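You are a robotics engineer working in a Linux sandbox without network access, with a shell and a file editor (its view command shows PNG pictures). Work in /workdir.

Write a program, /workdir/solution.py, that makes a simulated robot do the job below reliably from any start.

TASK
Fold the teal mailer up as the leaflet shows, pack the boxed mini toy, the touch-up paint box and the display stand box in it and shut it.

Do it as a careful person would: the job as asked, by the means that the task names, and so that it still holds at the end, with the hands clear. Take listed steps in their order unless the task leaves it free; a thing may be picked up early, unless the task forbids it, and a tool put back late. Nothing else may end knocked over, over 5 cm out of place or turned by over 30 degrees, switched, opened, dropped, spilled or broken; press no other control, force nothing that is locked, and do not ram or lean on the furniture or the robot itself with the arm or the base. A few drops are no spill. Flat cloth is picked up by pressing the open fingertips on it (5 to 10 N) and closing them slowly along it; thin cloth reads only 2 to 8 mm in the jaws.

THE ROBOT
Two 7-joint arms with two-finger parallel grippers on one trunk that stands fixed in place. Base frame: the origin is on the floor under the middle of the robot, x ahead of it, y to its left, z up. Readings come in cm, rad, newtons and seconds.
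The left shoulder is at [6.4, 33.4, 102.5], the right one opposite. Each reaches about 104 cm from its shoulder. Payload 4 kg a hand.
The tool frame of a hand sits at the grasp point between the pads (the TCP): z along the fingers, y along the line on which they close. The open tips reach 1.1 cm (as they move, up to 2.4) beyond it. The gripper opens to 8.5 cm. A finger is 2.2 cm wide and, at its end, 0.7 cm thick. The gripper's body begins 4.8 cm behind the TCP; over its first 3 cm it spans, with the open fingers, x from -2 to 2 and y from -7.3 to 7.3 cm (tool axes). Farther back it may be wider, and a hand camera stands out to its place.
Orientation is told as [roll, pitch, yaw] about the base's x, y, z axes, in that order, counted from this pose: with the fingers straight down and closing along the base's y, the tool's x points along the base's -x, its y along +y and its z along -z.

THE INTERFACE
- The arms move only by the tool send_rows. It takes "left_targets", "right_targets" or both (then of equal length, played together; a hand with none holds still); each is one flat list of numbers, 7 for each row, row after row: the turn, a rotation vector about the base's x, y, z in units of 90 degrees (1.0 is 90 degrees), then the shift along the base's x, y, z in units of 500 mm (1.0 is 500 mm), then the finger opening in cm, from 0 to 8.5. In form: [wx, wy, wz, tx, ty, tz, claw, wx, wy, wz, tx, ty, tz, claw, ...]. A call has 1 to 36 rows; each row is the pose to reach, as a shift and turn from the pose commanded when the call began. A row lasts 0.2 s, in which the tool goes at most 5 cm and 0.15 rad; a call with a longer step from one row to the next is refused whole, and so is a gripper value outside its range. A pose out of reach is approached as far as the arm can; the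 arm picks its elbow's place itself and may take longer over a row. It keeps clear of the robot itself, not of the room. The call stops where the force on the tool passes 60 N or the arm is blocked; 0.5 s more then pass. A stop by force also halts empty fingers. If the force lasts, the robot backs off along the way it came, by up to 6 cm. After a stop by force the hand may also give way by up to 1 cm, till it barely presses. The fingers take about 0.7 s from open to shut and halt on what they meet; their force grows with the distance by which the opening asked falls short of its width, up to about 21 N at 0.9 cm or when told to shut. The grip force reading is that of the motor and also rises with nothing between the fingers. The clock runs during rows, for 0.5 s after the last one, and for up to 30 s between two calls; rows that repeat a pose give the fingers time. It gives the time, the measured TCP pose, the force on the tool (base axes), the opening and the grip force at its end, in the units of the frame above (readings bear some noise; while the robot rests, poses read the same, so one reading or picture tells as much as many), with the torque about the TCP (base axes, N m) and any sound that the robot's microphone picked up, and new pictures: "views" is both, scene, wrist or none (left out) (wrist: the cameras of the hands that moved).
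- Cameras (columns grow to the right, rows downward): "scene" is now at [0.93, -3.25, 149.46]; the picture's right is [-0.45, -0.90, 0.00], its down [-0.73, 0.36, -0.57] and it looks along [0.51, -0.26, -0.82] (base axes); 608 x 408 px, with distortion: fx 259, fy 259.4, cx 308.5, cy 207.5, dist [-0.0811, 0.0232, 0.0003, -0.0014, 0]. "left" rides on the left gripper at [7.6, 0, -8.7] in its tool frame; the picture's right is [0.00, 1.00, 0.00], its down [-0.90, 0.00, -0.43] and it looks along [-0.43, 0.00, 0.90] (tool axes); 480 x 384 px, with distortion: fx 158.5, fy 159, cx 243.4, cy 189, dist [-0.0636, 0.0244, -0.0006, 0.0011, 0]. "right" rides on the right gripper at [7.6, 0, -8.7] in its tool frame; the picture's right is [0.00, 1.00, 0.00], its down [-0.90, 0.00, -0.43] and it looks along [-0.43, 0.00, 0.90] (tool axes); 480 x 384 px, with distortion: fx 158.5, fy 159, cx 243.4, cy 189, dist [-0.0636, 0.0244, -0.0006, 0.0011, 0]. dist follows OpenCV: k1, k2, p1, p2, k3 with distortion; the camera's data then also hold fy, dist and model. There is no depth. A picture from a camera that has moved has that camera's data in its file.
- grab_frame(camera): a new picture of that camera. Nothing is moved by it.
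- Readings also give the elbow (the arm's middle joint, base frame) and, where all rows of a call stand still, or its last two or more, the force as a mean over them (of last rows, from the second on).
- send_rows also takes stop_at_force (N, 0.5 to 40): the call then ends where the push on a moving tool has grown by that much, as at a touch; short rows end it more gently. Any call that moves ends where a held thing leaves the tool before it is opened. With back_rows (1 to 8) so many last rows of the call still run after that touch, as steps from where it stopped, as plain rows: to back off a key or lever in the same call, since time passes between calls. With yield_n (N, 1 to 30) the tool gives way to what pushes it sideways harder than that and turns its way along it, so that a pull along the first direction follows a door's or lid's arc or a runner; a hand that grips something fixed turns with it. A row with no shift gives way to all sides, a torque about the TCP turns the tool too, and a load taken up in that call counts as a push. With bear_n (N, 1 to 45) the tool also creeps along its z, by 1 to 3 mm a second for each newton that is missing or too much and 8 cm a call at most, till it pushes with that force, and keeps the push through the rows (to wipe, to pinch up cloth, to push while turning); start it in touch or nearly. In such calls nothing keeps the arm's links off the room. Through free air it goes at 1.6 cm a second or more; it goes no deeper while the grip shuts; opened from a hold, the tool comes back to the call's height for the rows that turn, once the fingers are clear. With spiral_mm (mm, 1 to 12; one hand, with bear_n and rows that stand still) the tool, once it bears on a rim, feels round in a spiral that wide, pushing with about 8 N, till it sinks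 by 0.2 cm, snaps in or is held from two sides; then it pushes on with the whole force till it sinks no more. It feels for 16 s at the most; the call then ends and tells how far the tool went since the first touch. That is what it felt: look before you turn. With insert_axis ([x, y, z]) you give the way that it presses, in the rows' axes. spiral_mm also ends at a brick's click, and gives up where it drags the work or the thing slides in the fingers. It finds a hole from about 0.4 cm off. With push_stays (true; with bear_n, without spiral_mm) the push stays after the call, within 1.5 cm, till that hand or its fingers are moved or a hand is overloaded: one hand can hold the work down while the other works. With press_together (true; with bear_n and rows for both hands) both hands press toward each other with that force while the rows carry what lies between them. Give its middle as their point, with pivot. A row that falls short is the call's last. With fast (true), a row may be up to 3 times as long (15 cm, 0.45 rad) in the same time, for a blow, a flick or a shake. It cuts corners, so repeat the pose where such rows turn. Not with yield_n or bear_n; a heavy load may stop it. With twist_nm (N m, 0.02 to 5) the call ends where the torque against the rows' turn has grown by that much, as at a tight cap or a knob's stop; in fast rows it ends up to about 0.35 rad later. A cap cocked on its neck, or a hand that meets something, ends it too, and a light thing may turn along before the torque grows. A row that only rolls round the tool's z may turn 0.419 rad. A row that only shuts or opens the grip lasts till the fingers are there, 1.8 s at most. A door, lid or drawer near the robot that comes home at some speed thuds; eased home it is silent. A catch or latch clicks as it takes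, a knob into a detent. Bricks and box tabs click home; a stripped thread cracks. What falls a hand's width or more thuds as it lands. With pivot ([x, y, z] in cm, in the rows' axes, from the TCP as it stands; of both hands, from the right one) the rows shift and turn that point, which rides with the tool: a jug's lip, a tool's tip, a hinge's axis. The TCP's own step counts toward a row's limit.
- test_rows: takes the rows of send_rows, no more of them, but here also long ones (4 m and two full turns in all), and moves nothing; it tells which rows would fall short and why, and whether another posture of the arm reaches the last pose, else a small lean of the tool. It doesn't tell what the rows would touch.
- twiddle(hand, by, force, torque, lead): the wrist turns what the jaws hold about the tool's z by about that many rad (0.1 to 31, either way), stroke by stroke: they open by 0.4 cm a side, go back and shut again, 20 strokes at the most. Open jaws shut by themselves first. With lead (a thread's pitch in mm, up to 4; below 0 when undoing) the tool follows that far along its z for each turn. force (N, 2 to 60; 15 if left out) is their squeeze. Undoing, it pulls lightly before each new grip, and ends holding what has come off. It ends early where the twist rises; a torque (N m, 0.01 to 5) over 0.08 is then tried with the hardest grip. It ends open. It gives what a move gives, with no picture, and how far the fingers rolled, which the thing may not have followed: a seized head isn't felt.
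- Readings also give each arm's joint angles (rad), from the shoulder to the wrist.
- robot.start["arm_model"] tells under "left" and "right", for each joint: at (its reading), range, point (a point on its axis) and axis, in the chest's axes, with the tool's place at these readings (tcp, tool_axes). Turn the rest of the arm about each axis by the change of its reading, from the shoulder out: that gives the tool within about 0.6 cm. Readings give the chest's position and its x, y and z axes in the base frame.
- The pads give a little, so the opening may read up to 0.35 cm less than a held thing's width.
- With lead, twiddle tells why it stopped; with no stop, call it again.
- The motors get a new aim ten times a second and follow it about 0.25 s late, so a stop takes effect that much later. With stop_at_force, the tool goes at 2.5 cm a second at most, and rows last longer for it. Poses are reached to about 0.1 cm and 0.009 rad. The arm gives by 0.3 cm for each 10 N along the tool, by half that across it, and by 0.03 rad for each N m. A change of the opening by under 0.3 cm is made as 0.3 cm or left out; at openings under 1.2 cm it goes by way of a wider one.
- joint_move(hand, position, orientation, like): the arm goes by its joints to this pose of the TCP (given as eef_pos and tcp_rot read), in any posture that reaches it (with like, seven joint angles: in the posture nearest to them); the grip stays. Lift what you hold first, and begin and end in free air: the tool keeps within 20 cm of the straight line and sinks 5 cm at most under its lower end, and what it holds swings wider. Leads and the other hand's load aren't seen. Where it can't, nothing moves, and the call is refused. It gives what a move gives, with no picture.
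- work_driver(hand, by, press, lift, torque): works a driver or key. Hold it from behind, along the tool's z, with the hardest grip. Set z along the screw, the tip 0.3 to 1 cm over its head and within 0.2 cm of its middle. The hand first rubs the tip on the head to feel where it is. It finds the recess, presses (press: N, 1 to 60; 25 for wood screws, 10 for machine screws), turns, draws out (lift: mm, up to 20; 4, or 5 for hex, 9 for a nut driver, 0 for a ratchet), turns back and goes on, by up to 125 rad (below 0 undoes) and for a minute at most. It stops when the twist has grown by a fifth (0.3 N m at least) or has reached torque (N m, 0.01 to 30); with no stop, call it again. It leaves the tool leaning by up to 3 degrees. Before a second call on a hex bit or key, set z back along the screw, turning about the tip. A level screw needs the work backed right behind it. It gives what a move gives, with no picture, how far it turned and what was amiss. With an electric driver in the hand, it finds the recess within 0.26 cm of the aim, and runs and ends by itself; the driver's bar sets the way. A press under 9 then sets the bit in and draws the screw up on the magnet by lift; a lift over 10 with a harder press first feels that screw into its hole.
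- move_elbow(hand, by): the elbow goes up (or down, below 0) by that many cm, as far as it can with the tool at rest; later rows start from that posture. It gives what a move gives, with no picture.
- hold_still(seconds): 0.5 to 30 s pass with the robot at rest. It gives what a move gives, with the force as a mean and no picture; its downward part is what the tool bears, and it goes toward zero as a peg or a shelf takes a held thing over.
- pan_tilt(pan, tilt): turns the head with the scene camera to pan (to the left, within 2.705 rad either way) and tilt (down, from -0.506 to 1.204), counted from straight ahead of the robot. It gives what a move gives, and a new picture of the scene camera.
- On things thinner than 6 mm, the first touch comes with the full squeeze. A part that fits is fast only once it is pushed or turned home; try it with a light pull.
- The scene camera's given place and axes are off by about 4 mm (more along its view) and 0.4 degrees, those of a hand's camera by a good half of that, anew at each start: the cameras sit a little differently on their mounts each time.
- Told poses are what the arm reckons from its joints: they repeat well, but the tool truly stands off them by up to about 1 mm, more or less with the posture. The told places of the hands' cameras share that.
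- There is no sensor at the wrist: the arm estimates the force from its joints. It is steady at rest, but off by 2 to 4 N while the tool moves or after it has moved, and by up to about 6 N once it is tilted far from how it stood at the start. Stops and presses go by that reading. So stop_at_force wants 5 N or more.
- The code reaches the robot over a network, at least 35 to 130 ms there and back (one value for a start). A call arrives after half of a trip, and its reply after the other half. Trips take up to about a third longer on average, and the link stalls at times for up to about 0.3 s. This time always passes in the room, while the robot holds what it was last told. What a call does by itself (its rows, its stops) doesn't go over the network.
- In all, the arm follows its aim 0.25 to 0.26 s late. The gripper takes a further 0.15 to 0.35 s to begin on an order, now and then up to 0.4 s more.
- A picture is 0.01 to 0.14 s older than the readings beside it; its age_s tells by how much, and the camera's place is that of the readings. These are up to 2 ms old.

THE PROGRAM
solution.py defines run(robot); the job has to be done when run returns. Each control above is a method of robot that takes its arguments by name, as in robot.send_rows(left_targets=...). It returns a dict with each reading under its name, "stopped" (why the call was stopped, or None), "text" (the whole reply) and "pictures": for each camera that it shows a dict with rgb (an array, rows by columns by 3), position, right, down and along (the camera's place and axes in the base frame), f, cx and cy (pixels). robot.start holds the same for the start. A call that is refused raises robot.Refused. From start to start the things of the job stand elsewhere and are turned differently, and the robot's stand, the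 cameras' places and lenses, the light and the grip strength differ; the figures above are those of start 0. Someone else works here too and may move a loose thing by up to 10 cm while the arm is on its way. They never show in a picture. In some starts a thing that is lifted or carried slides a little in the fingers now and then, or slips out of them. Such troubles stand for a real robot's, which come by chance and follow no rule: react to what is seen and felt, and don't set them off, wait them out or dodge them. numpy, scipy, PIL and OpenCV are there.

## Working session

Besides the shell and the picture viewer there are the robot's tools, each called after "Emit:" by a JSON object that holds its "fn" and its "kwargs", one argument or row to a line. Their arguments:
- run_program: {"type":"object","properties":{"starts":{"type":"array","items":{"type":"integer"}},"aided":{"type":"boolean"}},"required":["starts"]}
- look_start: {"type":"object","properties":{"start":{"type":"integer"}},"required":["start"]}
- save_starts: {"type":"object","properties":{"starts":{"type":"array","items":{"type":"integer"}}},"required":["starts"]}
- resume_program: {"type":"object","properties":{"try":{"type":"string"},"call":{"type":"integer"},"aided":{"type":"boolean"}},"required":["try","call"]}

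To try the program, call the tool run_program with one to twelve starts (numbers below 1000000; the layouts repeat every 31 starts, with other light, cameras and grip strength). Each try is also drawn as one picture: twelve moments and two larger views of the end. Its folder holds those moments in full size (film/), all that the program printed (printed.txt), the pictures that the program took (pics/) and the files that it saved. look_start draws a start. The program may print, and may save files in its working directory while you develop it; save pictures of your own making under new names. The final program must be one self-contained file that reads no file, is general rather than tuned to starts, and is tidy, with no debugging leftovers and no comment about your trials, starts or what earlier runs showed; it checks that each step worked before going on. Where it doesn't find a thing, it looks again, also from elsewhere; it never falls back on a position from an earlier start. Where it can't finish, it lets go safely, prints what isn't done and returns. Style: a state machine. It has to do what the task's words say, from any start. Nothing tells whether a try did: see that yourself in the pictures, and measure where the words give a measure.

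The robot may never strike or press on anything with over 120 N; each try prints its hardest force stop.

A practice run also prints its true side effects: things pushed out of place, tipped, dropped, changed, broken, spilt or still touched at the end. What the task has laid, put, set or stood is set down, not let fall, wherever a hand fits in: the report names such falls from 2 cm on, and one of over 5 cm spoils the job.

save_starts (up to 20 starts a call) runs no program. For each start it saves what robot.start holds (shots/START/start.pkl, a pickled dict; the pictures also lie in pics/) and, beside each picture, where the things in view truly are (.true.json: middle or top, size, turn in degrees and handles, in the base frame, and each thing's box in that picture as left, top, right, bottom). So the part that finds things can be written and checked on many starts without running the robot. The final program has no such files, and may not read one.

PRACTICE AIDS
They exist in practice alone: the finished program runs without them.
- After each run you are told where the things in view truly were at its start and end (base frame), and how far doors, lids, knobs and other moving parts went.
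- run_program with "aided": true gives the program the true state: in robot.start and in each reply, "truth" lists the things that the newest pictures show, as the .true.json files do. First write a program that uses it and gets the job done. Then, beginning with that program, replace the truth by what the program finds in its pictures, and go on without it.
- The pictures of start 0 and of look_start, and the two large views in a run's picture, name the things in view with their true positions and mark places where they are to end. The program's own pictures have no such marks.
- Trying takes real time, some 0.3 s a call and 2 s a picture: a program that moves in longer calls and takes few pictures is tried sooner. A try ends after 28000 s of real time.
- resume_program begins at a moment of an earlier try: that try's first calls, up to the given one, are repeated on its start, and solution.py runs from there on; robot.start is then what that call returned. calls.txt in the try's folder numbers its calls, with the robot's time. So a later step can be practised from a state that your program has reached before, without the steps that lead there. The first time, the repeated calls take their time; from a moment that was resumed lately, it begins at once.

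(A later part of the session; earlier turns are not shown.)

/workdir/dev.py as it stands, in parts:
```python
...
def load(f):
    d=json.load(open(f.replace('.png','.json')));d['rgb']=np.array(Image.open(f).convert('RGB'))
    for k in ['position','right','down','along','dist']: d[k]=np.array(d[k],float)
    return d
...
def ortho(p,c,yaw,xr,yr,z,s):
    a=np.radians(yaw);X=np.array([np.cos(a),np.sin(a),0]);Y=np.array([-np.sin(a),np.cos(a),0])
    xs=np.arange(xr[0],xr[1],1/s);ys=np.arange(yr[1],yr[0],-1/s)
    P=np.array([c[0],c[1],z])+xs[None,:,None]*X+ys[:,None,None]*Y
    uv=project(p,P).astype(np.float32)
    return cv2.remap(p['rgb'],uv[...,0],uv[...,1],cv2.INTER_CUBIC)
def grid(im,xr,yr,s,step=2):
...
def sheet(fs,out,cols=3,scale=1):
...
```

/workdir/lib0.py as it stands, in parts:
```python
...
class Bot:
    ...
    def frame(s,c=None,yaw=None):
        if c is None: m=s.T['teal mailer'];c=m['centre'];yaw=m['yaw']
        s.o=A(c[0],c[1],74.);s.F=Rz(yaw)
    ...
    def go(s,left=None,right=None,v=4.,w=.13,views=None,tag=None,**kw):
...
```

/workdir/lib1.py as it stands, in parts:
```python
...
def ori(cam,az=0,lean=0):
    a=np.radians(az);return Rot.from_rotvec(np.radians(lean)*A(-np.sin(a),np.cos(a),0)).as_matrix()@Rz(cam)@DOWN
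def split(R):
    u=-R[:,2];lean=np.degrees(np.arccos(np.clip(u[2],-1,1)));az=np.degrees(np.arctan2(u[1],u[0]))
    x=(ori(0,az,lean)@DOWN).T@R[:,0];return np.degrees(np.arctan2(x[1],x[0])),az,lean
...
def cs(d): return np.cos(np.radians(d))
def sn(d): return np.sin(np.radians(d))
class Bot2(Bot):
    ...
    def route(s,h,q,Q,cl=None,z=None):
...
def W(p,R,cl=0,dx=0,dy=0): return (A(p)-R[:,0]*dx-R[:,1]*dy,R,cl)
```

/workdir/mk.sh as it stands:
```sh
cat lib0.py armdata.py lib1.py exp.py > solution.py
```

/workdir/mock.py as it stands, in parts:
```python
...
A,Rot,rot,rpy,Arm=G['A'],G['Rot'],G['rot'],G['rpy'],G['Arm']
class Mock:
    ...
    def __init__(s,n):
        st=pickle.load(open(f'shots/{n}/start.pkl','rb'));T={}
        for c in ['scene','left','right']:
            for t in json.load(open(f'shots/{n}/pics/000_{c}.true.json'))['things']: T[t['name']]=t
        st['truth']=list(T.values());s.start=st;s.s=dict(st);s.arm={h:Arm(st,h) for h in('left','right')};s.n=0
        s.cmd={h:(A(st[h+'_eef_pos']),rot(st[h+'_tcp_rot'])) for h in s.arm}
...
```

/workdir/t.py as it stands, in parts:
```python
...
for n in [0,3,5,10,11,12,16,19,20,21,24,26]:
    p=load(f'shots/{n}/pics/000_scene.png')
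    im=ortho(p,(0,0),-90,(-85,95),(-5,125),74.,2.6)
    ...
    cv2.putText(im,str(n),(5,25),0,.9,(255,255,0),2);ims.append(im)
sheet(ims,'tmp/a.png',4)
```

Emit:
{"fn": "run_program", "kwargs": {
  "starts": [21],
  "aided": true
}}

```text
start 21: the program ran to its end; ended at 31 s after 12 calls; force stops 0; side effects: mailer is still touched; picture: runs/019_start21/film.png
truly, at the start (base frame, cm): teal mailer middle [55.5, 1.6, 74.1], turned -72.0 degrees; boxed mini toy middle [82.6, 28.8, 75.3], turned -33.0 degrees; teal mailer inside top [55.9, 1.7, 74.3], turned -72.0 degrees; touch-up paint box middle [80.9, -13.9, 74.9], turned -131.0 degrees; display stand box middle [72.6, -19.1, 74.8], turned 2.0 degrees; teal mailer right front ear middle [50.4, -12.4, 74.1], turned to -0.0 degrees (shut 90.0, open 0.0); teal mailer right inner wall middle [61.4, -16.9, 74.1], turned to 0.0 degrees (shut 90.0, open 0.0); teal mailer right wall top middle [60.4, -13.6, 74.1], turned to 0.0 degrees (shut 90.0, open 0.0); teal mailer right outer wall middle [59.3, -10.3, 74.1], turned to 0.0 degrees (shut 90.0, open 0.0); teal mailer front wall middle [46.7, -1.2, 74.1], turned to 0.0 degrees (shut 90.0, open 0.0); teal mailer left front ear middle [43.2, 10.0, 74.1], turned to -0.0 degrees (shut 90.0, open 0.0); teal mailer left inner wall middle [49.6, 20.1, 74.1], turned to 0.0 degrees (shut 90.0, open 0.0); teal mailer right back ear middle [67.8, -6.8, 74.1], turned to 0.0 degrees (shut 90.0, open 0.0); teal mailer left wall top middle [50.6, 16.8, 74.1], turned to 0.0 degrees (shut 90.0, open 0.0); teal mailer left outer wall middle [51.7, 13.5, 74.1], turned to 0.0 degrees (shut 90.0, open 0.0); teal mailer left back ear middle [60.7,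 15.6, 74.1], turned to 0.0 degrees (shut 90.0, open 0.0)
truly, at the end (base frame, cm): teal mailer middle [56.0, 1.7, 74.1], turned -71.0 degrees; boxed mini toy middle [82.6, 28.8, 75.3], turned -33.0 degrees; teal mailer inside top [56.4, 1.8, 74.3], turned -71.0 degrees; touch-up paint box middle [80.9, -13.9, 74.9], turned -131.0 degrees; display stand box middle [72.6, -19.1, 74.8], turned 2.0 degrees; teal mailer back wall middle [64.8, 4.7, 74.2], turned to 0.0 degrees (shut 90.0, open 0.0); teal mailer right front ear middle [51.1, -12.4, 74.2], turned to 0.0 degrees (shut 90.0, open 0.0); teal mailer front wall middle [47.2, -1.3, 74.2], turned to 0.1 degrees (shut 90.0, open 0.0); teal mailer left outer wall middle [52.0, 13.5, 74.2], turned to 0.0 degrees (shut 90.0, open 0.0); teal mailer left back ear middle [60.9, 15.7, 74.2], turned to 0.1 degrees (shut 90.0, open 0.0); teal mailer left wall top middle [50.9, 16.8, 74.2], turned to -0.0 degrees (shut 90.0, open 0.0); teal mailer right outer wall middle [60.0, -10.2, 74.2], turned to 0.0 degrees (shut 90.0, open 0.0); teal mailer lid middle [73.5, 7.6, 74.2], turned to -0.0 degrees (shut 90.0, open 0.0); teal mailer right wall top middle [61.2, -13.5, 74.2], turned to -0.0 degrees (shut 90.0, open 0.0); teal mailer left front ear middle [43.6, 9.8, 74.2], turned to 0.0 degrees (shut 90.0, open 0.0); teal mailer right back ear middle [68.5, -6.5, 74.2], turned to 0.0 degrees (shut 90.0, open 0.0)
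truly, parts that move: teal mailer right front ear turns from 90 (shut) to 0 (open) degrees: -0 at the start, -0 to -0 on the way, 0 at the end; teal mailer right inner wall turns from 90 (shut) to 0 (open) degrees: 0 at the start, 0 to 0 on the way, -0 at the end; teal mailer right wall top turns from 90 (shut) to 0 (open) degrees: 0 at the start, 0 to 0 on the way, -0 at the end; teal mailer right outer wall turns from 90 (shut) to 0 (open) degrees: 0 at the start, 0 to 0 on the way, 0 at the end; teal mailer front wall turns from 90 (shut) to 0 (open) degrees: 0 at the start, 0 to 0.1 on the way, 0.1 at the end; teal mailer left front ear turns from 90 (shut) to 0 (open) degrees: -0 at the start, -0 to -0 on the way, 0 at the end; teal mailer left inner wall turns from 90 (shut) to 0 (open) degrees: 0 at the start, 0 to 0 on the way, 0 at the end; teal mailer right back ear turns from 90 (shut) to 0 (open) degrees: 0 at the start, 0 to 0 on the way, 0 at the end
[9.4] hold: l(-1.09 3.53 0.88)F(-7 -4 24)w0.0 r(2.32 -15.11 3.01)F(-0 0 0)w0.0   | M[0.  0.  0.1] yaw-72.0 t0
[10.8] down: l(-1.08 3.53 0.88)F(-7 -4 24)w0.0 r(2.34 -14.38 -0.04)F(-0 -1 1)w0.0   | M[0.  0.  0.1] yaw-72.0 t0
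[12.1] push: l(-1.08 3.87 0.87)F(-6 -2 23)w0.0 r(2.37 -13.12 -0.08)F(2 -8 3)w0.0   | M[0.  0.4 0.1] yaw-72.0 t0
[13.5] 20: l(-1.08 3.91 0.89)F(-5 -1 23)w0.0 r(2.34 -12.25 1.75)F(-0 0 -0)w0.0   | M[0.1 0.5 0.1] yaw-71.0 t0
[15.1] 45: l(-1.08 3.91 0.89)F(-5 -1 23)w0.0 r(2.29 -11.01 3.73)F(0 -1 -0)w0.0   | M[0.1 0.5 0.1] yaw-71.0 t0
[17.2] rel: l(-1.08 3.91 0.89)F(-5 -1 23)w0.0 r(2.35 -14.56 0.73)F(-0 -2 -0)w0.0   | M[0.1 0.5 0.1] yaw-71.0 t0
[19.5] 60: l(-1.07 3.91 0.89)F(-5 -1 23)w0.0 r(2.33 -9.80 3.96)F(0 -0 -1)w0.0   | M[0.1 0.5 0.1] yaw-71.0 t0
[21.8] 143: l(-1.07 3.91 0.89)F(-5 -1 23)w0.0 r(6.97 -3.22 2.79)F(1 -1 0)w0.0   | M[0.1 0.5 0.1] yaw-71.0 t0
[30.8] rel: l(-1.06 3.90 0.89)F(-5 -1 22)w0.0 r(7.06 -9.44 4.16)F(1 -1 -1)w0.0   | M[0.1 0.5 0.1] yaw-71.0 t0
```

```bash
cd /workdir && cat > exp.py <<'E'
def hold(b,h,x,y,R,depth=1.4):
    b.go(**{h:[W((x,y,.6),R,0,-1.1)]},v=3)
    b.go(**{h:[W(A(x,y,.25-depth),R,0,-1.1)]},v=.5,tag='hold')
def run(robot):
    b=Bot2(robot);b.frame()
    L=ori(0,180,40)
    b.go(left=b.route('left',(-1,3.5,4),L,0,12),right=b.route('right',(3,-15,3),ori(90),0,12))
    hold(b,'left',-1,3.5,L,1.8)
    x=3
    def trial(name,R,cl,dx,dy,o,v,z0=-.03,amax=7):
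        b.frame()
        def S(a,o): return W((x,-6.15-6.25*cs(a)+o*cs(a),(6.25-o)*sn(a)+z0),R,cl,dx,dy)
        p=S(0,-.8)
        b.go(right=b.route('right',p[0]+A(0,0,1),R,cl,2)+[p],v=2,w=.14)
        b.go(right=[S(0,o)],v=.8,tag=name+' push')
        b.go(right=[S(amax,o)],v=v,tag='   up',views='wrist')
        b.go(right=[S(amax,-1)],v=2,tag='   rel',views='wrist')
    N=ori(90)
    trial('narrow .3',N,0,1.1,0,.3,1)
    trial('narrow .6',N,0,1.1,0,.6,1)
    trial('narrow .6 deep',N,0,1.1,0,.6,1,-.5,12)
    trial('narrow .6 lean4',ori(90,-90,3),0,1.1,0,.6,1,.05)
    P=ori(0);w=5
    trial('pad .3',P,w,0,w/2,.3,1)
    trial('pad .6',P,w,0,w/2,.6,1)
    trial('pad 1.0',P,w,0,w/2,1,1)
    trial('pad .6 lean8',ori(0,-90,8),w,0,w/2,.6,1)
E
sh mk.sh && python3 mock.py 21
```

```text
(no output)
```

Emit:
{"fn": "run_program", "kwargs": {
  "starts": [21],
  "aided": true
}}

```text
start 21: the program ran to its end; ended at 48 s after 35 calls; force stops 0; side effects: mailer is still touched; picture: runs/020_start21/film.png
truly, at the start (base frame, cm): teal mailer middle [55.5, 1.6, 74.1], turned -72.0 degrees; boxed mini toy middle [82.6, 28.8, 75.3], turned -33.0 degrees; teal mailer inside top [55.9, 1.7, 74.3], turned -72.0 degrees; touch-up paint box middle [80.9, -13.9, 74.9], turned -131.0 degrees; display stand box middle [72.6, -19.1, 74.8], turned 2.0 degrees; teal mailer right front ear middle [50.4, -12.4, 74.1], turned to -0.0 degrees (shut 90.0, open 0.0); teal mailer right inner wall middle [61.4, -16.9, 74.1], turned to 0.0 degrees (shut 90.0, open 0.0); teal mailer right wall top middle [60.4, -13.6, 74.1], turned to 0.0 degrees (shut 90.0, open 0.0); teal mailer right outer wall middle [59.3, -10.3, 74.1], turned to 0.0 degrees (shut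 90.0, open 0.0); teal mailer front wall middle [46.7, -1.2, 74.1], turned to 0.0 degrees (shut 90.0, open 0.0); teal mailer left front ear middle [43.2, 10.0, 74.1], turned to -0.0 degrees (shut 90.0, open 0.0); teal mailer left inner wall middle [49.6, 20.1, 74.1], turned to 0.0 degrees (shut 90.0, open 0.0); teal mailer right back ear middle [67.8, -6.8, 74.1], turned to 0.0 degrees (shut 90.0, open 0.0); teal mailer left wall top middle [50.6, 16.8, 74.1], turned to 0.0 degrees (shut 90.0, open 0.0); teal mailer left outer wall middle [51.7, 13.5, 74.1], turned to 0.0 degrees (shut 90.0, open 0.0); teal mailer left back ear middle [60.7, 15.6, 74.1], turned to 0.0 degrees (shut 90.0, open 0.0)
truly, at the end (base frame, cm): teal mailer middle [56.0, 1.6, 74.1], turned -71.0 degrees; boxed mini toy middle [82.6, 28.8, 75.3], turned -33.0 degrees; teal mailer inside top [56.3, 1.7, 74.3], turned -71.0 degrees; display stand box middle [72.6, -19.1, 74.8], turned 2.0 degrees; teal mailer front wall middle [47.2, -1.5, 74.2], turned to 0.7 degrees (shut 90.0, open 0.0); teal mailer back wall middle [64.8, 4.6, 74.1], turned to 0.0 degrees (shut 90.0, open 0.0); teal mailer right front ear middle [51.1, -12.5, 74.2], turned to 0.0 degrees (shut 90.0, open 0.0); teal mailer left outer wall middle [51.9, 13.4, 74.2], turned to 0.0 degrees (shut 90.0, open 0.0); teal mailer left back ear middle [60.8, 15.6, 74.2], turned to 0.1 degrees (shut 90.0, open 0.0); teal mailer left wall top middle [50.8, 16.7, 74.2], turned to -0.0 degrees (shut 90.0, open 0.0); teal mailer right back ear middle [68.5, -6.6, 74.2], turned to 0.0 degrees (shut 90.0, open 0.0); teal mailer right outer wall middle [60.0, -10.3, 74.2], turned to 0.0 degrees (shut 90.0, open 0.0); teal mailer left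 front ear middle [43.5, 9.7, 74.2], turned to 0.0 degrees (shut 90.0, open 0.0); teal mailer lid middle [73.4, 7.6, 74.1], turned to -0.0 degrees (shut 90.0, open 0.0); teal mailer right wall top middle [61.2, -13.6, 74.2], turned to -0.0 degrees (shut 90.0, open 0.0); teal mailer left lid wing middle [70.1, 17.6, 74.2], turned to 0.0 degrees (shut 90.0, open 0.0)
truly, parts that move: teal mailer right front ear turns from 90 (shut) to 0 (open) degrees: -0 at the start, -0 to -0 on the way, 0 at the end; teal mailer right inner wall turns from 90 (shut) to 0 (open) degrees: 0 at the start, 0 to 0 on the way, 0 at the end; teal mailer right wall top turns from 90 (shut) to 0 (open) degrees: 0 at the start, 0 to 0 on the way, -0 at the end; teal mailer right outer wall turns from 90 (shut) to 0 (open) degrees: 0 at the start, 0 to 0 on the way, 0 at the end; teal mailer front wall turns from 90 (shut) to 0 (open) degrees: 0 at the start, 0 to 5.3 on the way, 0.7 at the end; teal mailer left front ear turns from 90 (shut) to 0 (open) degrees: -0 at the start, -0 to -0 on the way, 0 at the end; teal mailer left inner wall turns from 90 (shut) to 0 (open) degrees: 0 at the start, 0 to 0 on the way, 0 at the end; teal mailer right back ear turns from 90 (shut) to 0 (open) degrees: 0 at the start, 0 to 0.1 on the way, 0 at the end
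.1 0.1] yaw-72.0 t0
[16.5] narrow .6 push: l(-0.09 3.53 0.88)F(-6 -4 30)w0.0 r(3.10 -13.45 -0.04)F(1 -9 3)w0.0   | M[0.  0.1 0.1] yaw-72.0 t0
[17.3]    up: l(-0.09 3.53 0.88)F(-6 -4 31)w0.0 r(3.10 -13.42 0.46)F(1 -8 -1)w0.0  FW=5 | M[0.  0.1 0.1] yaw-72.0 t0
[18.2]    rel: l(-0.08 3.54 0.88)F(-6 -4 31)w0.0 r(3.03 -14.47 0.90)F(0 -0 0)w0.0  FW=1 | M[0.  0.1 0.1] yaw-72.0 t0
[20.8] narrow .6 deep push: l(-0.12 3.46 0.88)F(-5 -3 30)w0.0 r(2.87 -13.52 -0.07)F(-0 -11 12)w0.0  FW=0 | M[0.  0.  0.1] yaw-72.0 t0
[21.9]    up: l(-0.10 3.58 0.87)F(-5 -2 30)w0.0 r(3.01 -13.36 0.41)F(0 -6 -1)w0.0  FW=5 | M[0.1 0.2 0.1] yaw-71.0 t0
[22.8]    rel: l(-0.10 3.58 0.87)F(-5 -2 30)w0.0 r(2.98 -14.43 1.03)F(-1 1 -1)w0.0  FW=1 | M[0.1 0.2 0.1] yaw-71.0 t0
[25.4] narrow .6 lean4 push: l(-0.10 3.40 0.87)F(-5 -2 30)w0.0 r(2.97 -13.58 -0.05)F(-0 -9 2)w0.0   | M[0.  0.  0.1] yaw-71.0 t0
[26.3]    up: l(-0.11 3.46 0.86)F(-4 -1 29)w0.0 r(3.04 -13.48 0.43)F(1 -7 -1)w0.0  FW=4 | M[0.  0.  0.1] yaw-71.0 t0
[27.1]    rel: l(-0.11 3.46 0.86)F(-4 -1 29)w0.0 r(2.97 -14.41 0.94)F(0 -1 0)w0.0  FW=1 | M[0.  0.  0.1] yaw-71.0 t0
[32.3] pad .3 push: l(-0.11 3.46 0.86)F(-4 -1 29)w0.0 r(2.96 -9.80 0.15)F(-0 -4 4)w5.1   | M[0.  0.  0.1] yaw-71.0 t0
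[33.2]    up: l(-0.11 3.46 0.86)F(-4 -1 29)w0.0 r(3.01 -9.59 0.64)F(0 -1 -0)w5.0   | M[0.  0.  0.1] yaw-71.0 t0
[34.1]    rel: l(-0.10 3.46 0.86)F(-4 -1 29)w0.0 r(2.94 -10.88 0.87)F(-0 -1 -1)w5.0   | M[0.  0.  0.1] yaw-71.0 t0
[36.8] pad .6 push: l(-0.10 3.47 0.86)F(-4 -1 29)w0.0 r(2.92 -9.52 0.21)F(-1 -4 6)w5.1   | M[0.  0.1 0.1] yaw-71.0 t0
[37.7]    up: l(-0.10 3.47 0.86)F(-4 -1 29)w0.0 r(2.98 -9.37 0.65)F(-0 -0 -1)w5.0   | M[0.  0.1 0.1] yaw-71.0 t0
[38.5]    rel: l(-0.10 3.47 0.86)F(-4 -1 29)w0.0 r(3.00 -10.90 0.90)F(1 -0 -0)w5.0   | M[0.  0.1 0.1] yaw-71.0 t0
[41.4] pad 1.0 push: l(-0.13 3.38 0.86)F(-4 -1 29)w0.0 r(2.95 -9.07 0.21)F(-1 -4 6)w5.0   | M[0.  0.  0.1] yaw-71.0 t0
[42.2]    up: l(-0.13 3.37 0.86)F(-4 -1 29)w0.0 r(3.04 -8.95 0.58)F(0 -2 -0)w5.0   | M[0.  0.  0.1] yaw-71.0 t0
[43.8]    rel: l(-0.13 3.37 0.86)F(-4 -1 29)w0.0 r(2.99 -10.87 0.83)F(1 -0 -1)w5.0   | M[0.  0.  0.1] yaw-71.0 t0
[46.6] pad .6 lean8 push: l(-0.12 3.37 0.86)F(-4 -1 29)w0.0 r(2.97 -9.89 0.34)F(1 -8 4)w5.1   | M[0.  0.  0.1] yaw-71.0 t0
[47.4]    up: l(-0.12 3.38 0.86)F(-4 -1 29)w0.0 r(2.95 -9.88 0.70)F(-0 -8 -2)w5.1  FW=3 | M[0.  0.  0.1] yaw-71.0 t0
[48.2]    rel: l(-0.12 3.38 0.86)F(-4 -1 29)w0.0 r(3.00 -10.81 1.19)F(1 -1 0)w5.0  FW=1 | M[0.  0.  0.1] yaw-71.0 t0
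```

```bash
cd /workdir && cat > exp.py <<'E'
def hold(b,h,x,y,R,depth=1.4):
    b.go(**{h:[W((x,y,.6),R,0,-1.1)]},v=3)
    b.go(**{h:[W(A(x,y,.25-depth),R,0,-1.1)]},v=.5)
def run(robot):
    b=Bot2(robot);b.frame();first=b.T['teal mailer']['yaw']==-72
    L=ori(0,180,40)
    b.go(left=b.route('left',(-1,3.5,4),L,0,12),right=b.route('right',(3,-15,3),ori(90),0,12))
    hold(b,'left',-1,3.5,L,1.8)
    x=3
    def trial(name,R,cl,dx,dy,o,v,z0=-.03):
        b.frame()
        def S(a,o): return W((x,-6.15-6.25*cs(a)+o*cs(a),(6.25-o)*sn(a)+z0+min(a,5)*.04),R,cl,dx,dy)
        p=S(0,-.8)
        b.go(right=b.route('right',p[0]+A(0,0,1),R,cl,2)+[p],v=2,w=.14)
        b.go(right=[S(0,o)],v=.8,tag=name+' push')
        print(np.round(split(b.F.T@rot(b.s['right_tcp_rot'])),1))
        for a in (8,14,22,32,45): b.go(right=[S(a,o)],v=v,tag=f'   up{a}',views='wrist')
        b.go(right=[S(45,-1)],v=2,tag='   rel',views='wrist')
    w=5
    if first: trial('narrow .6',ori(90),0,1.1,0,.6,1)
    else: trial('pad .6 lean10',ori(0,-90,10),w,0,w/2,.7,1,.05)
E
sh mk.sh && python3 mock.py 21;python3 mock.py 8
```

```text
[  90. -180.    0.]
[ -0. -90.  10.]
```

Emit:
{"fn": "run_program", "kwargs": {
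  "starts": [21,8],
  "aided": true
}}

```text
start 21: the program ran to its end; ended at 18 s after 11 calls; force stops 0; side effects: mailer is still touched; picture: runs/021_start21/film.png
truly, at the start (base frame, cm): teal mailer middle [55.5, 1.6, 74.1], turned -72.0 degrees; boxed mini toy middle [82.6, 28.8, 75.3], turned -33.0 degrees; teal mailer inside top [55.9, 1.7, 74.3], turned -72.0 degrees; touch-up paint box middle [80.9, -13.9, 74.9], turned -131.0 degrees; display stand box middle [72.6, -19.1, 74.8], turned 2.0 degrees; teal mailer right front ear middle [50.4, -12.4, 74.1], turned to -0.0 degrees (shut 90.0, open 0.0); teal mailer right inner wall middle [61.4, -16.9, 74.1], turned to 0.0 degrees (shut 90.0, open 0.0); teal mailer right wall top middle [60.4, -13.6, 74.1], turned to 0.0 degrees (shut 90.0, open 0.0); teal mailer right outer wall middle [59.3, -10.3, 74.1], turned to 0.0 degrees (shut 90.0, open 0.0); teal mailer front wall middle [46.7, -1.2, 74.1], turned to 0.0 degrees (shut 90.0, open 0.0); teal mailer left front ear middle [43.2, 10.0, 74.1], turned to -0.0 degrees (shut 90.0, open 0.0); teal mailer left inner wall middle [49.6, 20.1, 74.1], turned to 0.0 degrees (shut 90.0, open 0.0); teal mailer right back ear middle [67.8, -6.8, 74.1], turned to 0.0 degrees (shut 90.0, open 0.0); teal mailer left wall top middle [50.6, 16.8, 74.1], turned to 0.0 degrees (shut 90.0, open 0.0); teal mailer left outer wall middle [51.7, 13.5, 74.1], turned to 0.0 degrees (shut 90.0, open 0.0); teal mailer left back ear middle [60.7, 15.6, 74.1], turned to 0.0 degrees (shut 90.0, open 0.0)
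truly, at the end (base frame, cm): teal mailer middle [55.7, 1.6, 74.1], turned -72.0 degrees; boxed mini toy middle [82.6, 28.8, 75.3], turned -33.0 degrees; teal mailer inside top [56.1, 1.7, 74.3], turned -72.0 degrees; display stand box middle [72.6, -19.1, 74.8], turned 2.0 degrees; teal mailer back wall middle [64.6, 4.4, 74.1], turned to 0.0 degrees (shut 90.0, open 0.0); teal mailer front wall middle [46.9, -1.3, 74.2], turned to 0.0 degrees (shut 90.0, open 0.0); teal mailer left outer wall middle [51.9, 13.5, 74.2], turned to 0.0 degrees (shut 90.0, open 0.0); teal mailer left back ear middle [60.8, 15.6, 74.2], turned to 0.0 degrees (shut 90.0, open 0.0); teal mailer right front ear middle [50.6, -12.4, 74.2], turned to 0.0 degrees (shut 90.0, open 0.0); teal mailer left wall top middle [50.8, 16.8, 74.2], turned to -0.0 degrees (shut 90.0, open 0.0); teal mailer right back ear middle [68.1, -6.8, 74.2], turned to 0.0 degrees (shut 90.0, open 0.0); teal mailer right outer wall middle [59.6, -10.3, 74.2], turned to 0.0 degrees (shut 90.0, open 0.0); teal mailer lid middle [73.3, 7.3, 74.1], turned to -0.0 degrees (shut 90.0, open 0.0); teal mailer left front ear middle [43.4, 9.9, 74.2], turned to 0.0 degrees (shut 90.0, open 0.0); teal mailer left lid wing middle [70.1, 17.3, 74.2], turned to 0.0 degrees (shut 90.0, open 0.0); teal mailer left inner wall middle [49.7, 20.0, 74.2], turned to -0.0 degrees (shut 90.0, open 0.0)
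truly, parts that move: teal mailer right front ear turns from 90 (shut) to 0 (open) degrees: -0 at the start, -0 to -0 on the way, 0 at the end; teal mailer right inner wall turns from 90 (shut) to 0 (open) degrees: 0 at the start, 0 to 0 on the way, 0 at the end; teal mailer right wall top turns from 90 (shut) to 0 (open) degrees: 0 at the start, 0 to 0 on the way, 0 at the end; teal mailer right outer wall turns from 90 (shut) to 0 (open) degrees: 0 at the start, 0 to 0 on the way, 0 at the end; teal mailer front wall turns from 90 (shut) to 0 (open) degrees: 0 at the start, 0 to 7.3 on the way, 0 at the end; teal mailer left front ear turns from 90 (shut) to 0 (open) degrees: -0 at the start, -0 to -0 on the way, 0 at the end; teal mailer left inner wall turns from 90 (shut) to 0 (open) degrees: 0 at the start, 0 to 0 on the way, -0 at the end; teal mailer right back ear turns from 90 (shut) to 0 (open) degrees: 0 at the start, 0 to 0 on the way, 0 at the end
[12.9] narrow .6 push: l(-0.07 3.62 0.87)F(-9 -5 32)w0.0 r(3.09 -13.38 -0.06)F(1 -8 2)w0.0   | M[0.1 0.2 0.1] yaw-72.0 t0
[ 90.2 109.9   0.9]
[13.8]    up8: l(-0.06 3.66 0.87)F(-9 -5 31)w0.0 r(3.13 -13.31 0.74)F(1 -5 -2)w0.0  FW=7 | M[0.1 0.2 0.1] yaw-72.0 t0
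[14.6]    up14: l(-0.05 3.68 0.87)F(-9 -5 32)w0.0 r(3.07 -12.75 1.51)F(0 0 -1)w0.0   | M[0.1 0.2 0.1] yaw-72.0 t0
[15.4]    up22: l(-0.05 3.68 0.87)F(-8 -5 31)w0.0 r(2.97 -12.45 2.32)F(-0 -1 -0)w0.0   | M[0.1 0.2 0.1] yaw-72.0 t0
[16.3]    up32: l(-0.05 3.68 0.87)F(-8 -5 31)w0.0 r(3.00 -12.10 3.16)F(0 -1 -0)w0.0   | M[0.1 0.2 0.1] yaw-72.0 t0
[17.3]    up45: l(-0.04 3.67 0.87)F(-8 -5 31)w0.0 r(3.04 -11.25 4.13)F(-0 -2 -0)w0.0   | M[0.1 0.2 0.1] yaw-72.0 t0
[18.1]    rel: l(-0.04 3.67 0.87)F(-8 -5 31)w0.0 r(3.02 -12.36 5.29)F(0 -1 -0)w0.0   | M[0.1 0.2 0.1] yaw-72.0 t0

start 8: the program ran to its end; ended at 20 s after 11 calls; force stops 0; side effects: mailer is still touched; picture: runs/021_start8/film.png
truly, at the start (base frame, cm): teal mailer middle [55.3, -8.6, 74.1], turned -75.0 degrees; boxed mini toy middle [57.7, 24.3, 75.3], turned 82.0 degrees; teal mailer inside top [55.7, -8.5, 74.3], turned -75.0 degrees; touch-up paint box middle [89.9, -12.0, 74.9], turned -131.0 degrees; display stand box middle [94.2, -0.7, 74.8], turned -158.0 degrees; teal mailer right front ear middle [49.5, -22.4, 74.1], turned to -0.0 degrees (shut 90.0, open 0.0); teal mailer right outer wall middle [58.5, -20.7, 74.1], turned to 0.0 degrees (shut 90.0, open 0.0); teal mailer right wall top middle [59.4, -24.1, 74.1], turned to 0.0 degrees (shut 90.0, open 0.0); teal mailer left inner wall middle [50.2, 10.1, 74.1], turned to 0.0 degrees (shut 90.0, open 0.0); teal mailer right inner wall middle [60.3, -27.4, 74.1], turned to 0.0 degrees (shut 90.0, open 0.0); teal mailer front wall middle [46.3, -11.0, 74.1], turned to 0.0 degrees (shut 90.0, open 0.0); teal mailer left wall top middle [51.1, 6.8, 74.1], turned to 0.0 degrees (shut 90.0, open 0.0); teal mailer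 left outer wall middle [52.0, 3.4, 74.1], turned to 0.0 degrees (shut 90.0, open 0.0); teal mailer left back ear middle [61.1, 5.1, 74.1], turned to 0.0 degrees (shut 90.0, open 0.0); teal mailer right back ear middle [67.2, -17.6, 74.1], turned to 0.0 degrees (shut 90.0, open 0.0); teal mailer left front ear middle [43.4, 0.3, 74.1], turned to -0.0 degrees (shut 90.0, open 0.0)
truly, at the end (base frame, cm): teal mailer middle [55.5, -8.7, 74.1], turned -75.0 degrees; boxed mini toy middle [57.7, 24.3, 75.3], turned 82.0 degrees; teal mailer inside top [55.9, -8.6, 74.3], turned -75.0 degrees; touch-up paint box middle [89.9, -12.0, 74.9], turned -131.0 degrees; display stand box middle [94.2, -0.7, 74.8], turned -158.0 degrees; teal mailer back wall middle [64.5, -6.3, 74.1], turned to 0.0 degrees (shut 90.0, open 0.0); teal mailer front wall middle [46.6, -11.2, 74.2], turned to 0.1 degrees (shut 90.0, open 0.0); teal mailer left outer wall middle [52.2, 3.3, 74.2], turned to 0.0 degrees (shut 90.0, open 0.0); teal mailer left back ear middle [61.3, 5.0, 74.2], turned to 0.0 degrees (shut 90.0, open 0.0); teal mailer right front ear middle [49.8, -22.5, 74.2], turned to 0.0 degrees (shut 90.0, open 0.0); teal mailer left wall top middle [51.3, 6.7, 74.2], turned to -0.0 degrees (shut 90.0, open 0.0); teal mailer right back ear middle [67.5, -17.6, 74.2], turned to 0.0 degrees (shut 90.0, open 0.0); teal mailer right outer wall middle [58.8, -20.8, 74.2], turned to 0.0 degrees (shut 90.0, open 0.0); teal mailer lid middle [73.3, -3.9, 74.1], turned to -0.0 degrees (shut 90.0, open 0.0); teal mailer left front ear middle [43.6, 0.2, 74.2], turned to 0.0 degrees (shut 90.0, open 0.0); teal mailer left lid wing middle [70.7, 6.3, 74.2], turned to 0.0 degrees (shut 90.0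, open 0.0)
truly, parts that move: teal mailer right front ear turns from 90 (shut) to 0 (open) degrees: -0 at the start, -0 to -0 on the way, 0 at the end; teal mailer right outer wall turns from 90 (shut) to 0 (open) degrees: 0 at the start, 0 to 0 on the way, 0 at the end; teal mailer right wall top turns from 90 (shut) to 0 (open) degrees: 0 at the start, 0 to 0 on the way, -0 at the end; teal mailer left inner wall turns from 90 (shut) to 0 (open) degrees: 0 at the start, 0 to 0 on the way, 0 at the end; teal mailer right inner wall turns from 90 (shut) to 0 (open) degrees: 0 at the start, 0 to 0 on the way, 0 at the end; teal mailer front wall turns from 90 (shut) to 0 (open) degrees: 0 at the start, 0 to 7.2 on the way, 0.1 at the end; teal mailer left wall top turns from 90 (shut) to 0 (open) degrees: 0 at the start, 0 to 0 on the way, -0 at the end; teal mailer left outer wall turns from 90 (shut) to 0 (open) degrees: 0 at the start, 0 to 0 on the way, 0 at the end
[13.8] pad .6 lean10 push: l(-0.18 3.67 0.86)F(-10 -5 26)w0.0 r(3.07 -9.69 0.47)F(0 -6 2)w5.1   | M[0.1 0.2 0.1] yaw-75.0 t0
[  0.1 -89.9   9.3]
[14.7]    up8: l(-0.17 3.71 0.86)F(-9 -4 26)w0.0 r(3.09 -9.58 1.25)F(0 -4 -3)w5.1  FW=7 | M[0.1 0.2 0.1] yaw-75.0 t0
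[15.5]    up14: l(-0.15 3.71 0.85)F(-9 -4 25)w0.0 r(3.01 -9.07 2.10)F(0 -0 0)w5.0   | M[0.1 0.2 0.1] yaw-75.0 t0
[16.3]    up22: l(-0.15 3.71 0.85)F(-9 -4 25)w0.0 r(3.02 -8.94 2.80)F(1 -0 -1)w5.0   | M[0.1 0.2 0.1] yaw-75.0 t0
[17.9]    up32: l(-0.15 3.71 0.85)F(-9 -4 25)w0.0 r(2.99 -8.43 3.62)F(1 -0 -1)w5.0   | M[0.1 0.2 0.1] yaw-75.0 t0
[18.9]    up45: l(-0.15 3.71 0.85)F(-9 -4 25)w0.0 r(3.02 -7.61 4.61)F(0 -0 -1)w5.0   | M[0.1 0.2 0.1] yaw-75.0 t0
[19.7]    rel: l(-0.15 3.71 0.85)F(-8 -4 25)w0.0 r(3.01 -8.81 5.74)F(-1 1 1)w5.0   | M[0.1 0.2 0.1] yaw-75.0 t0
```

```bash
cd /workdir && cat > exp.py <<'E'
def hold(b,h,x,y,R,depth=1.4):
    b.go(**{h:[W((x,y,.6),R,0,-1.1)]},v=3,tag='free')
    b.go(**{h:[W(A(x,y,.25-depth),R,0,-1.1)]},v=.5,tag='hold')
def run(robot):
    b=Bot2(robot);b.frame();first=b.T['teal mailer']['yaw']==-72
    L=ori(0,180,25)
    b.go(left=b.route('left',(0,4.5,4),L,0,12),right=b.route('right',(2.5,-15,3),ori(90),0,12))
    hold(b,'left',0,4.5,L,2.4)
    x=2.5
    def trial(name,R,cl,dx,dy,o,v,z0=-.03):
        b.frame()
        def S(a,o): return W((x,-6.15-6.25*cs(a)+o*cs(a),(6.25-o)*sn(a)+z0+min(a,5)*.04),R,cl,dx,dy)
        p=S(0,-.8)
        b.go(right=b.route('right',p[0]+A(0,0,1),R,cl,2)+[p],v=2,w=.14)
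        b.go(right=[S(0,o)],v=.8,tag=name+' push')
        for a in (8,12,16,22,32): b.go(right=[S(a,o)],v=v,tag=f'   up{a}',views='wrist')
        b.go(right=[S(45,.3),S(45,-1)],v=2,tag='   rel',views='wrist')
    w=5
    if first: trial('narrow',ori(90),0,1.1,0,1.1,1)
    else: trial('pad lean10',ori(0,-90,10),w,0,w/2,1.2,1,.05)
E
sh mk.sh && python3 mock.py 21;python3 mock.py 8
```

```text
(no output)
```

Emit:
{"fn": "run_program", "kwargs": {
  "starts": [21,8],
  "aided": true
}}

```text
start 21: the program ran to its end; ended at 19 s after 11 calls; force stops 0; side effects: mailer is still touched; picture: runs/022_start21/film.png
truly, at the start (base frame, cm): teal mailer middle [55.5, 1.6, 74.1], turned -72.0 degrees; boxed mini toy middle [82.6, 28.8, 75.3], turned -33.0 degrees; teal mailer inside top [55.9, 1.7, 74.3], turned -72.0 degrees; touch-up paint box middle [80.9, -13.9, 74.9], turned -131.0 degrees; display stand box middle [72.6, -19.1, 74.8], turned 2.0 degrees; teal mailer right front ear middle [50.4, -12.4, 74.1], turned to -0.0 degrees (shut 90.0, open 0.0); teal mailer right inner wall middle [61.4, -16.9, 74.1], turned to 0.0 degrees (shut 90.0, open 0.0); teal mailer right wall top middle [60.4, -13.6, 74.1], turned to 0.0 degrees (shut 90.0, open 0.0); teal mailer right outer wall middle [59.3, -10.3, 74.1], turned to 0.0 degrees (shut 90.0, open 0.0); teal mailer front wall middle [46.7, -1.2, 74.1], turned to 0.0 degrees (shut 90.0, open 0.0); teal mailer left front ear middle [43.2, 10.0, 74.1], turned to -0.0 degrees (shut 90.0, open 0.0); teal mailer left inner wall middle [49.6, 20.1, 74.1], turned to 0.0 degrees (shut 90.0, open 0.0); teal mailer right back ear middle [67.8, -6.8, 74.1], turned to 0.0 degrees (shut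 90.0, open 0.0); teal mailer left wall top middle [50.6, 16.8, 74.1], turned to 0.0 degrees (shut 90.0, open 0.0); teal mailer left outer wall middle [51.7, 13.5, 74.1], turned to 0.0 degrees (shut 90.0, open 0.0); teal mailer left back ear middle [60.7, 15.6, 74.1], turned to 0.0 degrees (shut 90.0, open 0.0)
truly, at the end (base frame, cm): teal mailer middle [56.2, 1.6, 74.1], turned -72.0 degrees; boxed mini toy middle [82.6, 28.8, 75.3], turned -33.0 degrees; teal mailer inside top [56.5, 1.7, 74.3], turned -72.0 degrees; touch-up paint box middle [80.9, -13.9, 74.9], turned -131.0 degrees; display stand box middle [72.6, -19.1, 74.8], turned 2.0 degrees; teal mailer back wall middle [65.0, 4.5, 74.1], turned to 0.0 degrees (shut 90.0, open 0.0); teal mailer front wall middle [47.3, -1.3, 74.2], turned to 0.2 degrees (shut 90.0, open 0.0); teal mailer right front ear middle [51.1, -12.4, 74.2], turned to 0.0 degrees (shut 90.0, open 0.0); teal mailer left back ear middle [61.3, 15.6, 74.2], turned to 0.0 degrees (shut 90.0, open 0.0); teal mailer right back ear middle [68.5, -6.8, 74.2], turned to 0.0 degrees (shut 90.0, open 0.0); teal mailer left outer wall middle [52.3, 13.5, 74.2], turned to 0.0 degrees (shut 90.0, open 0.0); teal mailer right outer wall middle [60.0, -10.3, 74.2], turned to 0.0 degrees (shut 90.0, open 0.0); teal mailer lid middle [73.7, 7.3, 74.2], turned to 0.0 degrees (shut 90.0, open 0.0); teal mailer left front ear middle [43.8, 9.9, 74.2], turned to 0.0 degrees (shut 90.0, open 0.0); teal mailer left wall top middle [51.2, 16.8, 74.2], turned to -0.0 degrees (shut 90.0, open 0.0); teal mailer right wall top middle [61.1, -13.6, 74.2], turned to -0.0 degrees (shut 90.0, open 0.0)
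truly, parts that move: teal mailer right front ear turns from 90 (shut) to 0 (open) degrees: -0 at the start, -0 to -0 on the way, 0 at the end; teal mailer right inner wall turns from 90 (shut) to 0 (open) degrees: 0 at the start, 0 to 0 on the way, 0 at the end; teal mailer right wall top turns from 90 (shut) to 0 (open) degrees: 0 at the start, 0 to 0 on the way, -0 at the end; teal mailer right outer wall turns from 90 (shut) to 0 (open) degrees: 0 at the start, 0 to 0 on the way, 0 at the end; teal mailer front wall turns from 90 (shut) to 0 (open) degrees: 0 at the start, 0 to 12.1 on the way, 0.2 at the end; teal mailer left front ear turns from 90 (shut) to 0 (open) degrees: -0 at the start, -0 to -0 on the way, 0 at the end; teal mailer left inner wall turns from 90 (shut) to 0 (open) degrees: 0 at the start, 0 to 0 on the way, 0 at the end; teal mailer right back ear turns from 90 (shut) to 0 (open) degrees: 0 at the start, 0 to 0 on the way, 0 at the end
[8.2] free: l(1.03 4.55 1.10)F(-3 -1 3)w0.0 r(2.47 -15.05 3.01)F(-0 -0 0)w0.0   | M[0.  0.  0.1] yaw-72.0 t0
[10.0] hold: l(1.08 4.57 0.58)F(-12 -10 38)w0.0 r(2.49 -15.11 3.04)F(-0 -0 0)w0.0   | M[0.  0.1 0.1] yaw-72.0 t0
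[12.7] narrow push: l(1.23 4.94 0.57)F(-10 -5 35)w0.0 r(2.57 -13.12 -0.08)F(2 -10 2)w0.0   | M[0.2 0.5 0.1] yaw-72.0 t0
[13.6]    up8: l(1.24 4.99 0.57)F(-9 -4 34)w0.0 r(2.61 -12.99 0.62)F(0 -8 -1)w0.0  FW=6 | M[0.2 0.5 0.1] yaw-72.0 t0
[14.4]    up12: l(1.24 4.99 0.57)F(-9 -4 34)w0.0 r(2.63 -12.96 0.98)F(1 -8 -3)w0.0  FW=10 | M[0.2 0.5 0.2] yaw-72.0 t0
[15.3]    up16: l(1.24 4.99 0.58)F(-9 -4 34)w0.0 r(2.64 -12.89 1.25)F(1 -9 -2)w0.0  FW=12 | M[0.2 0.5 0.2] yaw-72.0 t0
[16.1]    up22: l(1.24 5.00 0.58)F(-9 -4 34)w0.0 r(2.56 -12.09 2.13)F(1 -1 -1)w0.0   | M[0.2 0.6 0.1] yaw-72.0 t0
[17.0]    up32: l(1.24 5.00 0.58)F(-9 -4 34)w0.0 r(2.49 -11.68 2.89)F(-0 -1 -0)w0.0   | M[0.2 0.6 0.1] yaw-72.0 t0
[18.7]    rel: l(1.25 5.01 0.58)F(-9 -4 34)w0.0 r(2.47 -12.37 5.23)F(0 -1 0)w0.0   | M[0.2 0.6 0.1] yaw-72.0 t0

start 8: the program ran to its end; ended at 21 s after 11 calls; force stops 0; side effects: mailer is still touched; picture: runs/022_start8/film.png
truly, at the start (base frame, cm): teal mailer middle [55.3, -8.6, 74.1], turned -75.0 degrees; boxed mini toy middle [57.7, 24.3, 75.3], turned 82.0 degrees; teal mailer inside top [55.7, -8.5, 74.3], turned -75.0 degrees; touch-up paint box middle [89.9, -12.0, 74.9], turned -131.0 degrees; display stand box middle [94.2, -0.7, 74.8], turned -158.0 degrees; teal mailer right front ear middle [49.5, -22.4, 74.1], turned to -0.0 degrees (shut 90.0, open 0.0); teal mailer right outer wall middle [58.5, -20.7, 74.1], turned to 0.0 degrees (shut 90.0, open 0.0); teal mailer right wall top middle [59.4, -24.1, 74.1], turned to 0.0 degrees (shut 90.0, open 0.0); teal mailer left inner wall middle [50.2, 10.1, 74.1], turned to 0.0 degrees (shut 90.0, open 0.0); teal mailer right inner wall middle [60.3, -27.4, 74.1], turned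 to 0.0 degrees (shut 90.0, open 0.0); teal mailer front wall middle [46.3, -11.0, 74.1], turned to 0.0 degrees (shut 90.0, open 0.0); teal mailer left wall top middle [51.1, 6.8, 74.1], turned to 0.0 degrees (shut 90.0, open 0.0); teal mailer left outer wall middle [52.0, 3.4, 74.1], turned to 0.0 degrees (shut 90.0, open 0.0); teal mailer left back ear middle [61.1, 5.1, 74.1], turned to 0.0 degrees (shut 90.0, open 0.0); teal mailer right back ear middle [67.2, -17.6, 74.1], turned to 0.0 degrees (shut 90.0, open 0.0); teal mailer left front ear middle [43.4, 0.3, 74.1], turned to -0.0 degrees (shut 90.0, open 0.0)
truly, at the end (base frame, cm): teal mailer middle [55.4, -8.8, 74.1], turned -75.0 degrees; boxed mini toy middle [57.7, 24.3, 75.3], turned 82.0 degrees; teal mailer inside top [55.8, -8.7, 74.3], turned -75.0 degrees; touch-up paint box middle [89.9, -12.0, 74.9], turned -131.0 degrees; display stand box middle [94.2, -0.7, 74.8], turned -158.0 degrees; teal mailer back wall middle [64.4, -6.3, 74.1], turned to 0.0 degrees (shut 90.0, open 0.0); teal mailer front wall middle [46.5, -11.2, 74.2], turned to 0.1 degrees (shut 90.0, open 0.0); teal mailer right front ear middle [49.6, -22.5, 74.2], turned to 0.0 degrees (shut 90.0, open 0.0); teal mailer left back ear middle [61.3, 5.0, 74.2], turned to 0.0 degrees (shut 90.0, open 0.0); teal mailer right back ear middle [67.3, -17.7, 74.2], turned to 0.0 degrees (shut 90.0, open 0.0); teal mailer left outer wall middle [52.2, 3.3, 74.2], turned to 0.0 degrees (shut 90.0, open 0.0); teal mailer right outer wall middle [58.7, -20.8, 74.2], turned to 0.0 degrees (shut 90.0, open 0.0); teal mailer lid middle [73.3, -4.0, 74.1], turned to -0.0 degrees (shut 90.0, open 0.0); teal mailer left front ear middle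 [43.5, 0.2, 74.2], turned to 0.0 degrees (shut 90.0, open 0.0); teal mailer left wall top middle [51.3, 6.7, 74.2], turned to -0.0 degrees (shut 90.0, open 0.0); teal mailer right wall top middle [59.6, -24.2, 74.2], turned to -0.0 degrees (shut 90.0, open 0.0)
truly, parts that move: teal mailer right front ear turns from 90 (shut) to 0 (open) degrees: -0 at the start, -0 to -0 on the way, 0 at the end; teal mailer right outer wall turns from 90 (shut) to 0 (open) degrees: 0 at the start, 0 to 0 on the way, 0 at the end; teal mailer right wall top turns from 90 (shut) to 0 (open) degrees: 0 at the start, 0 to 0 on the way, -0 at the end; teal mailer left inner wall turns from 90 (shut) to 0 (open) degrees: 0 at the start, 0 to 0 on the way, 0 at the end; teal mailer right inner wall turns from 90 (shut) to 0 (open) degrees: 0 at the start, 0 to 0 on the way, 0 at the end; teal mailer front wall turns from 90 (shut) to 0 (open) degrees: 0 at the start, 0 to 0.1 on the way, 0.1 at the end; teal mailer left wall top turns from 90 (shut) to 0 (open) degrees: 0 at the start, 0 to 0 on the way, -0 at the end; teal mailer left outer wall turns from 90 (shut) to 0 (open) degrees: 0 at the start, 0 to 0 on the way, 0 at the end
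[8.2] free: l(1.00 4.50 1.01)F(-2 2 -1)w0.0 r(2.52 -15.01 2.99)F(0 1 2)w0.0   | M[0.  0.  0.1] yaw-75.0 t0
[10.0] hold: l(1.12 4.59 0.59)F(-12 -8 32)w0.0 r(2.45 -15.09 3.01)F(0 1 2)w0.0   | M[0.1 0.1 0.1] yaw-75.0 t0
[14.6] pad lean10 push: l(1.02 4.54 0.59)F(-12 -7 31)w0.0 r(2.44 -8.91 0.73)F(-1 -4 5)w5.0   | M[0.  0.  0.1] yaw-75.0 t0
[15.5]    up8: l(1.03 4.55 0.59)F(-12 -7 31)w0.0 r(2.50 -8.75 1.45)F(-0 0 -1)w5.0   | M[0.  0.  0.1] yaw-75.0 t0
[16.4]    up12: l(1.04 4.55 0.59)F(-11 -7 31)w0.0 r(2.49 -8.62 1.78)F(1 -1 -1)w5.0   | M[ 0.1 -0.   0.1] yaw-75.0 t0
[18.0]    up16: l(1.04 4.56 0.59)F(-11 -7 31)w0.0 r(2.49 -8.52 2.08)F(0 -0 -1)w5.0   | M[ 0.1 -0.   0.1] yaw-75.0 t0
[18.8]    up22: l(1.04 4.56 0.59)F(-11 -7 31)w0.0 r(2.52 -8.38 2.54)F(-0 0 -2)w5.0   | M[ 0.1 -0.   0.1] yaw-75.0 t0
[19.6]    up32: l(1.04 4.56 0.59)F(-11 -7 31)w0.0 r(2.50 -8.03 3.37)F(-0 0 -1)w5.0   | M[ 0.1 -0.   0.1] yaw-75.0 t0
[20.7]    rel: l(1.05 4.57 0.59)F(-11 -7 31)w0.0 r(2.52 -8.78 5.79)F(0 1 -1)w5.0   | M[ 0.1 -0.   0.1] yaw-75.0 t0
```

```bash
cd /workdir
python3 - <<'E'
from dev import *
ims=[]
for n in (21,20,8,0,6,16):
    T={}
    for c in ['scene','left','right']:
        for t in json.load(open(f'shots/{n}/pics/000_{c}.true.json'))['things']: T[t['name']]=t
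    m=T['teal mailer'];p=load(f'shots/{n}/pics/000_scene.png')
    im=grid(ortho(p,m['centre'],m['yaw'],(-45,45),(-35,50),74,5),(-45,45),(-35,50),5,10);cv2.putText(im,str(n),(200,420),0,.8,(255,255,255),2);ims.append(im)
sheet(ims,'tmp/a.png',3)
E
```

```text
(no output)
```

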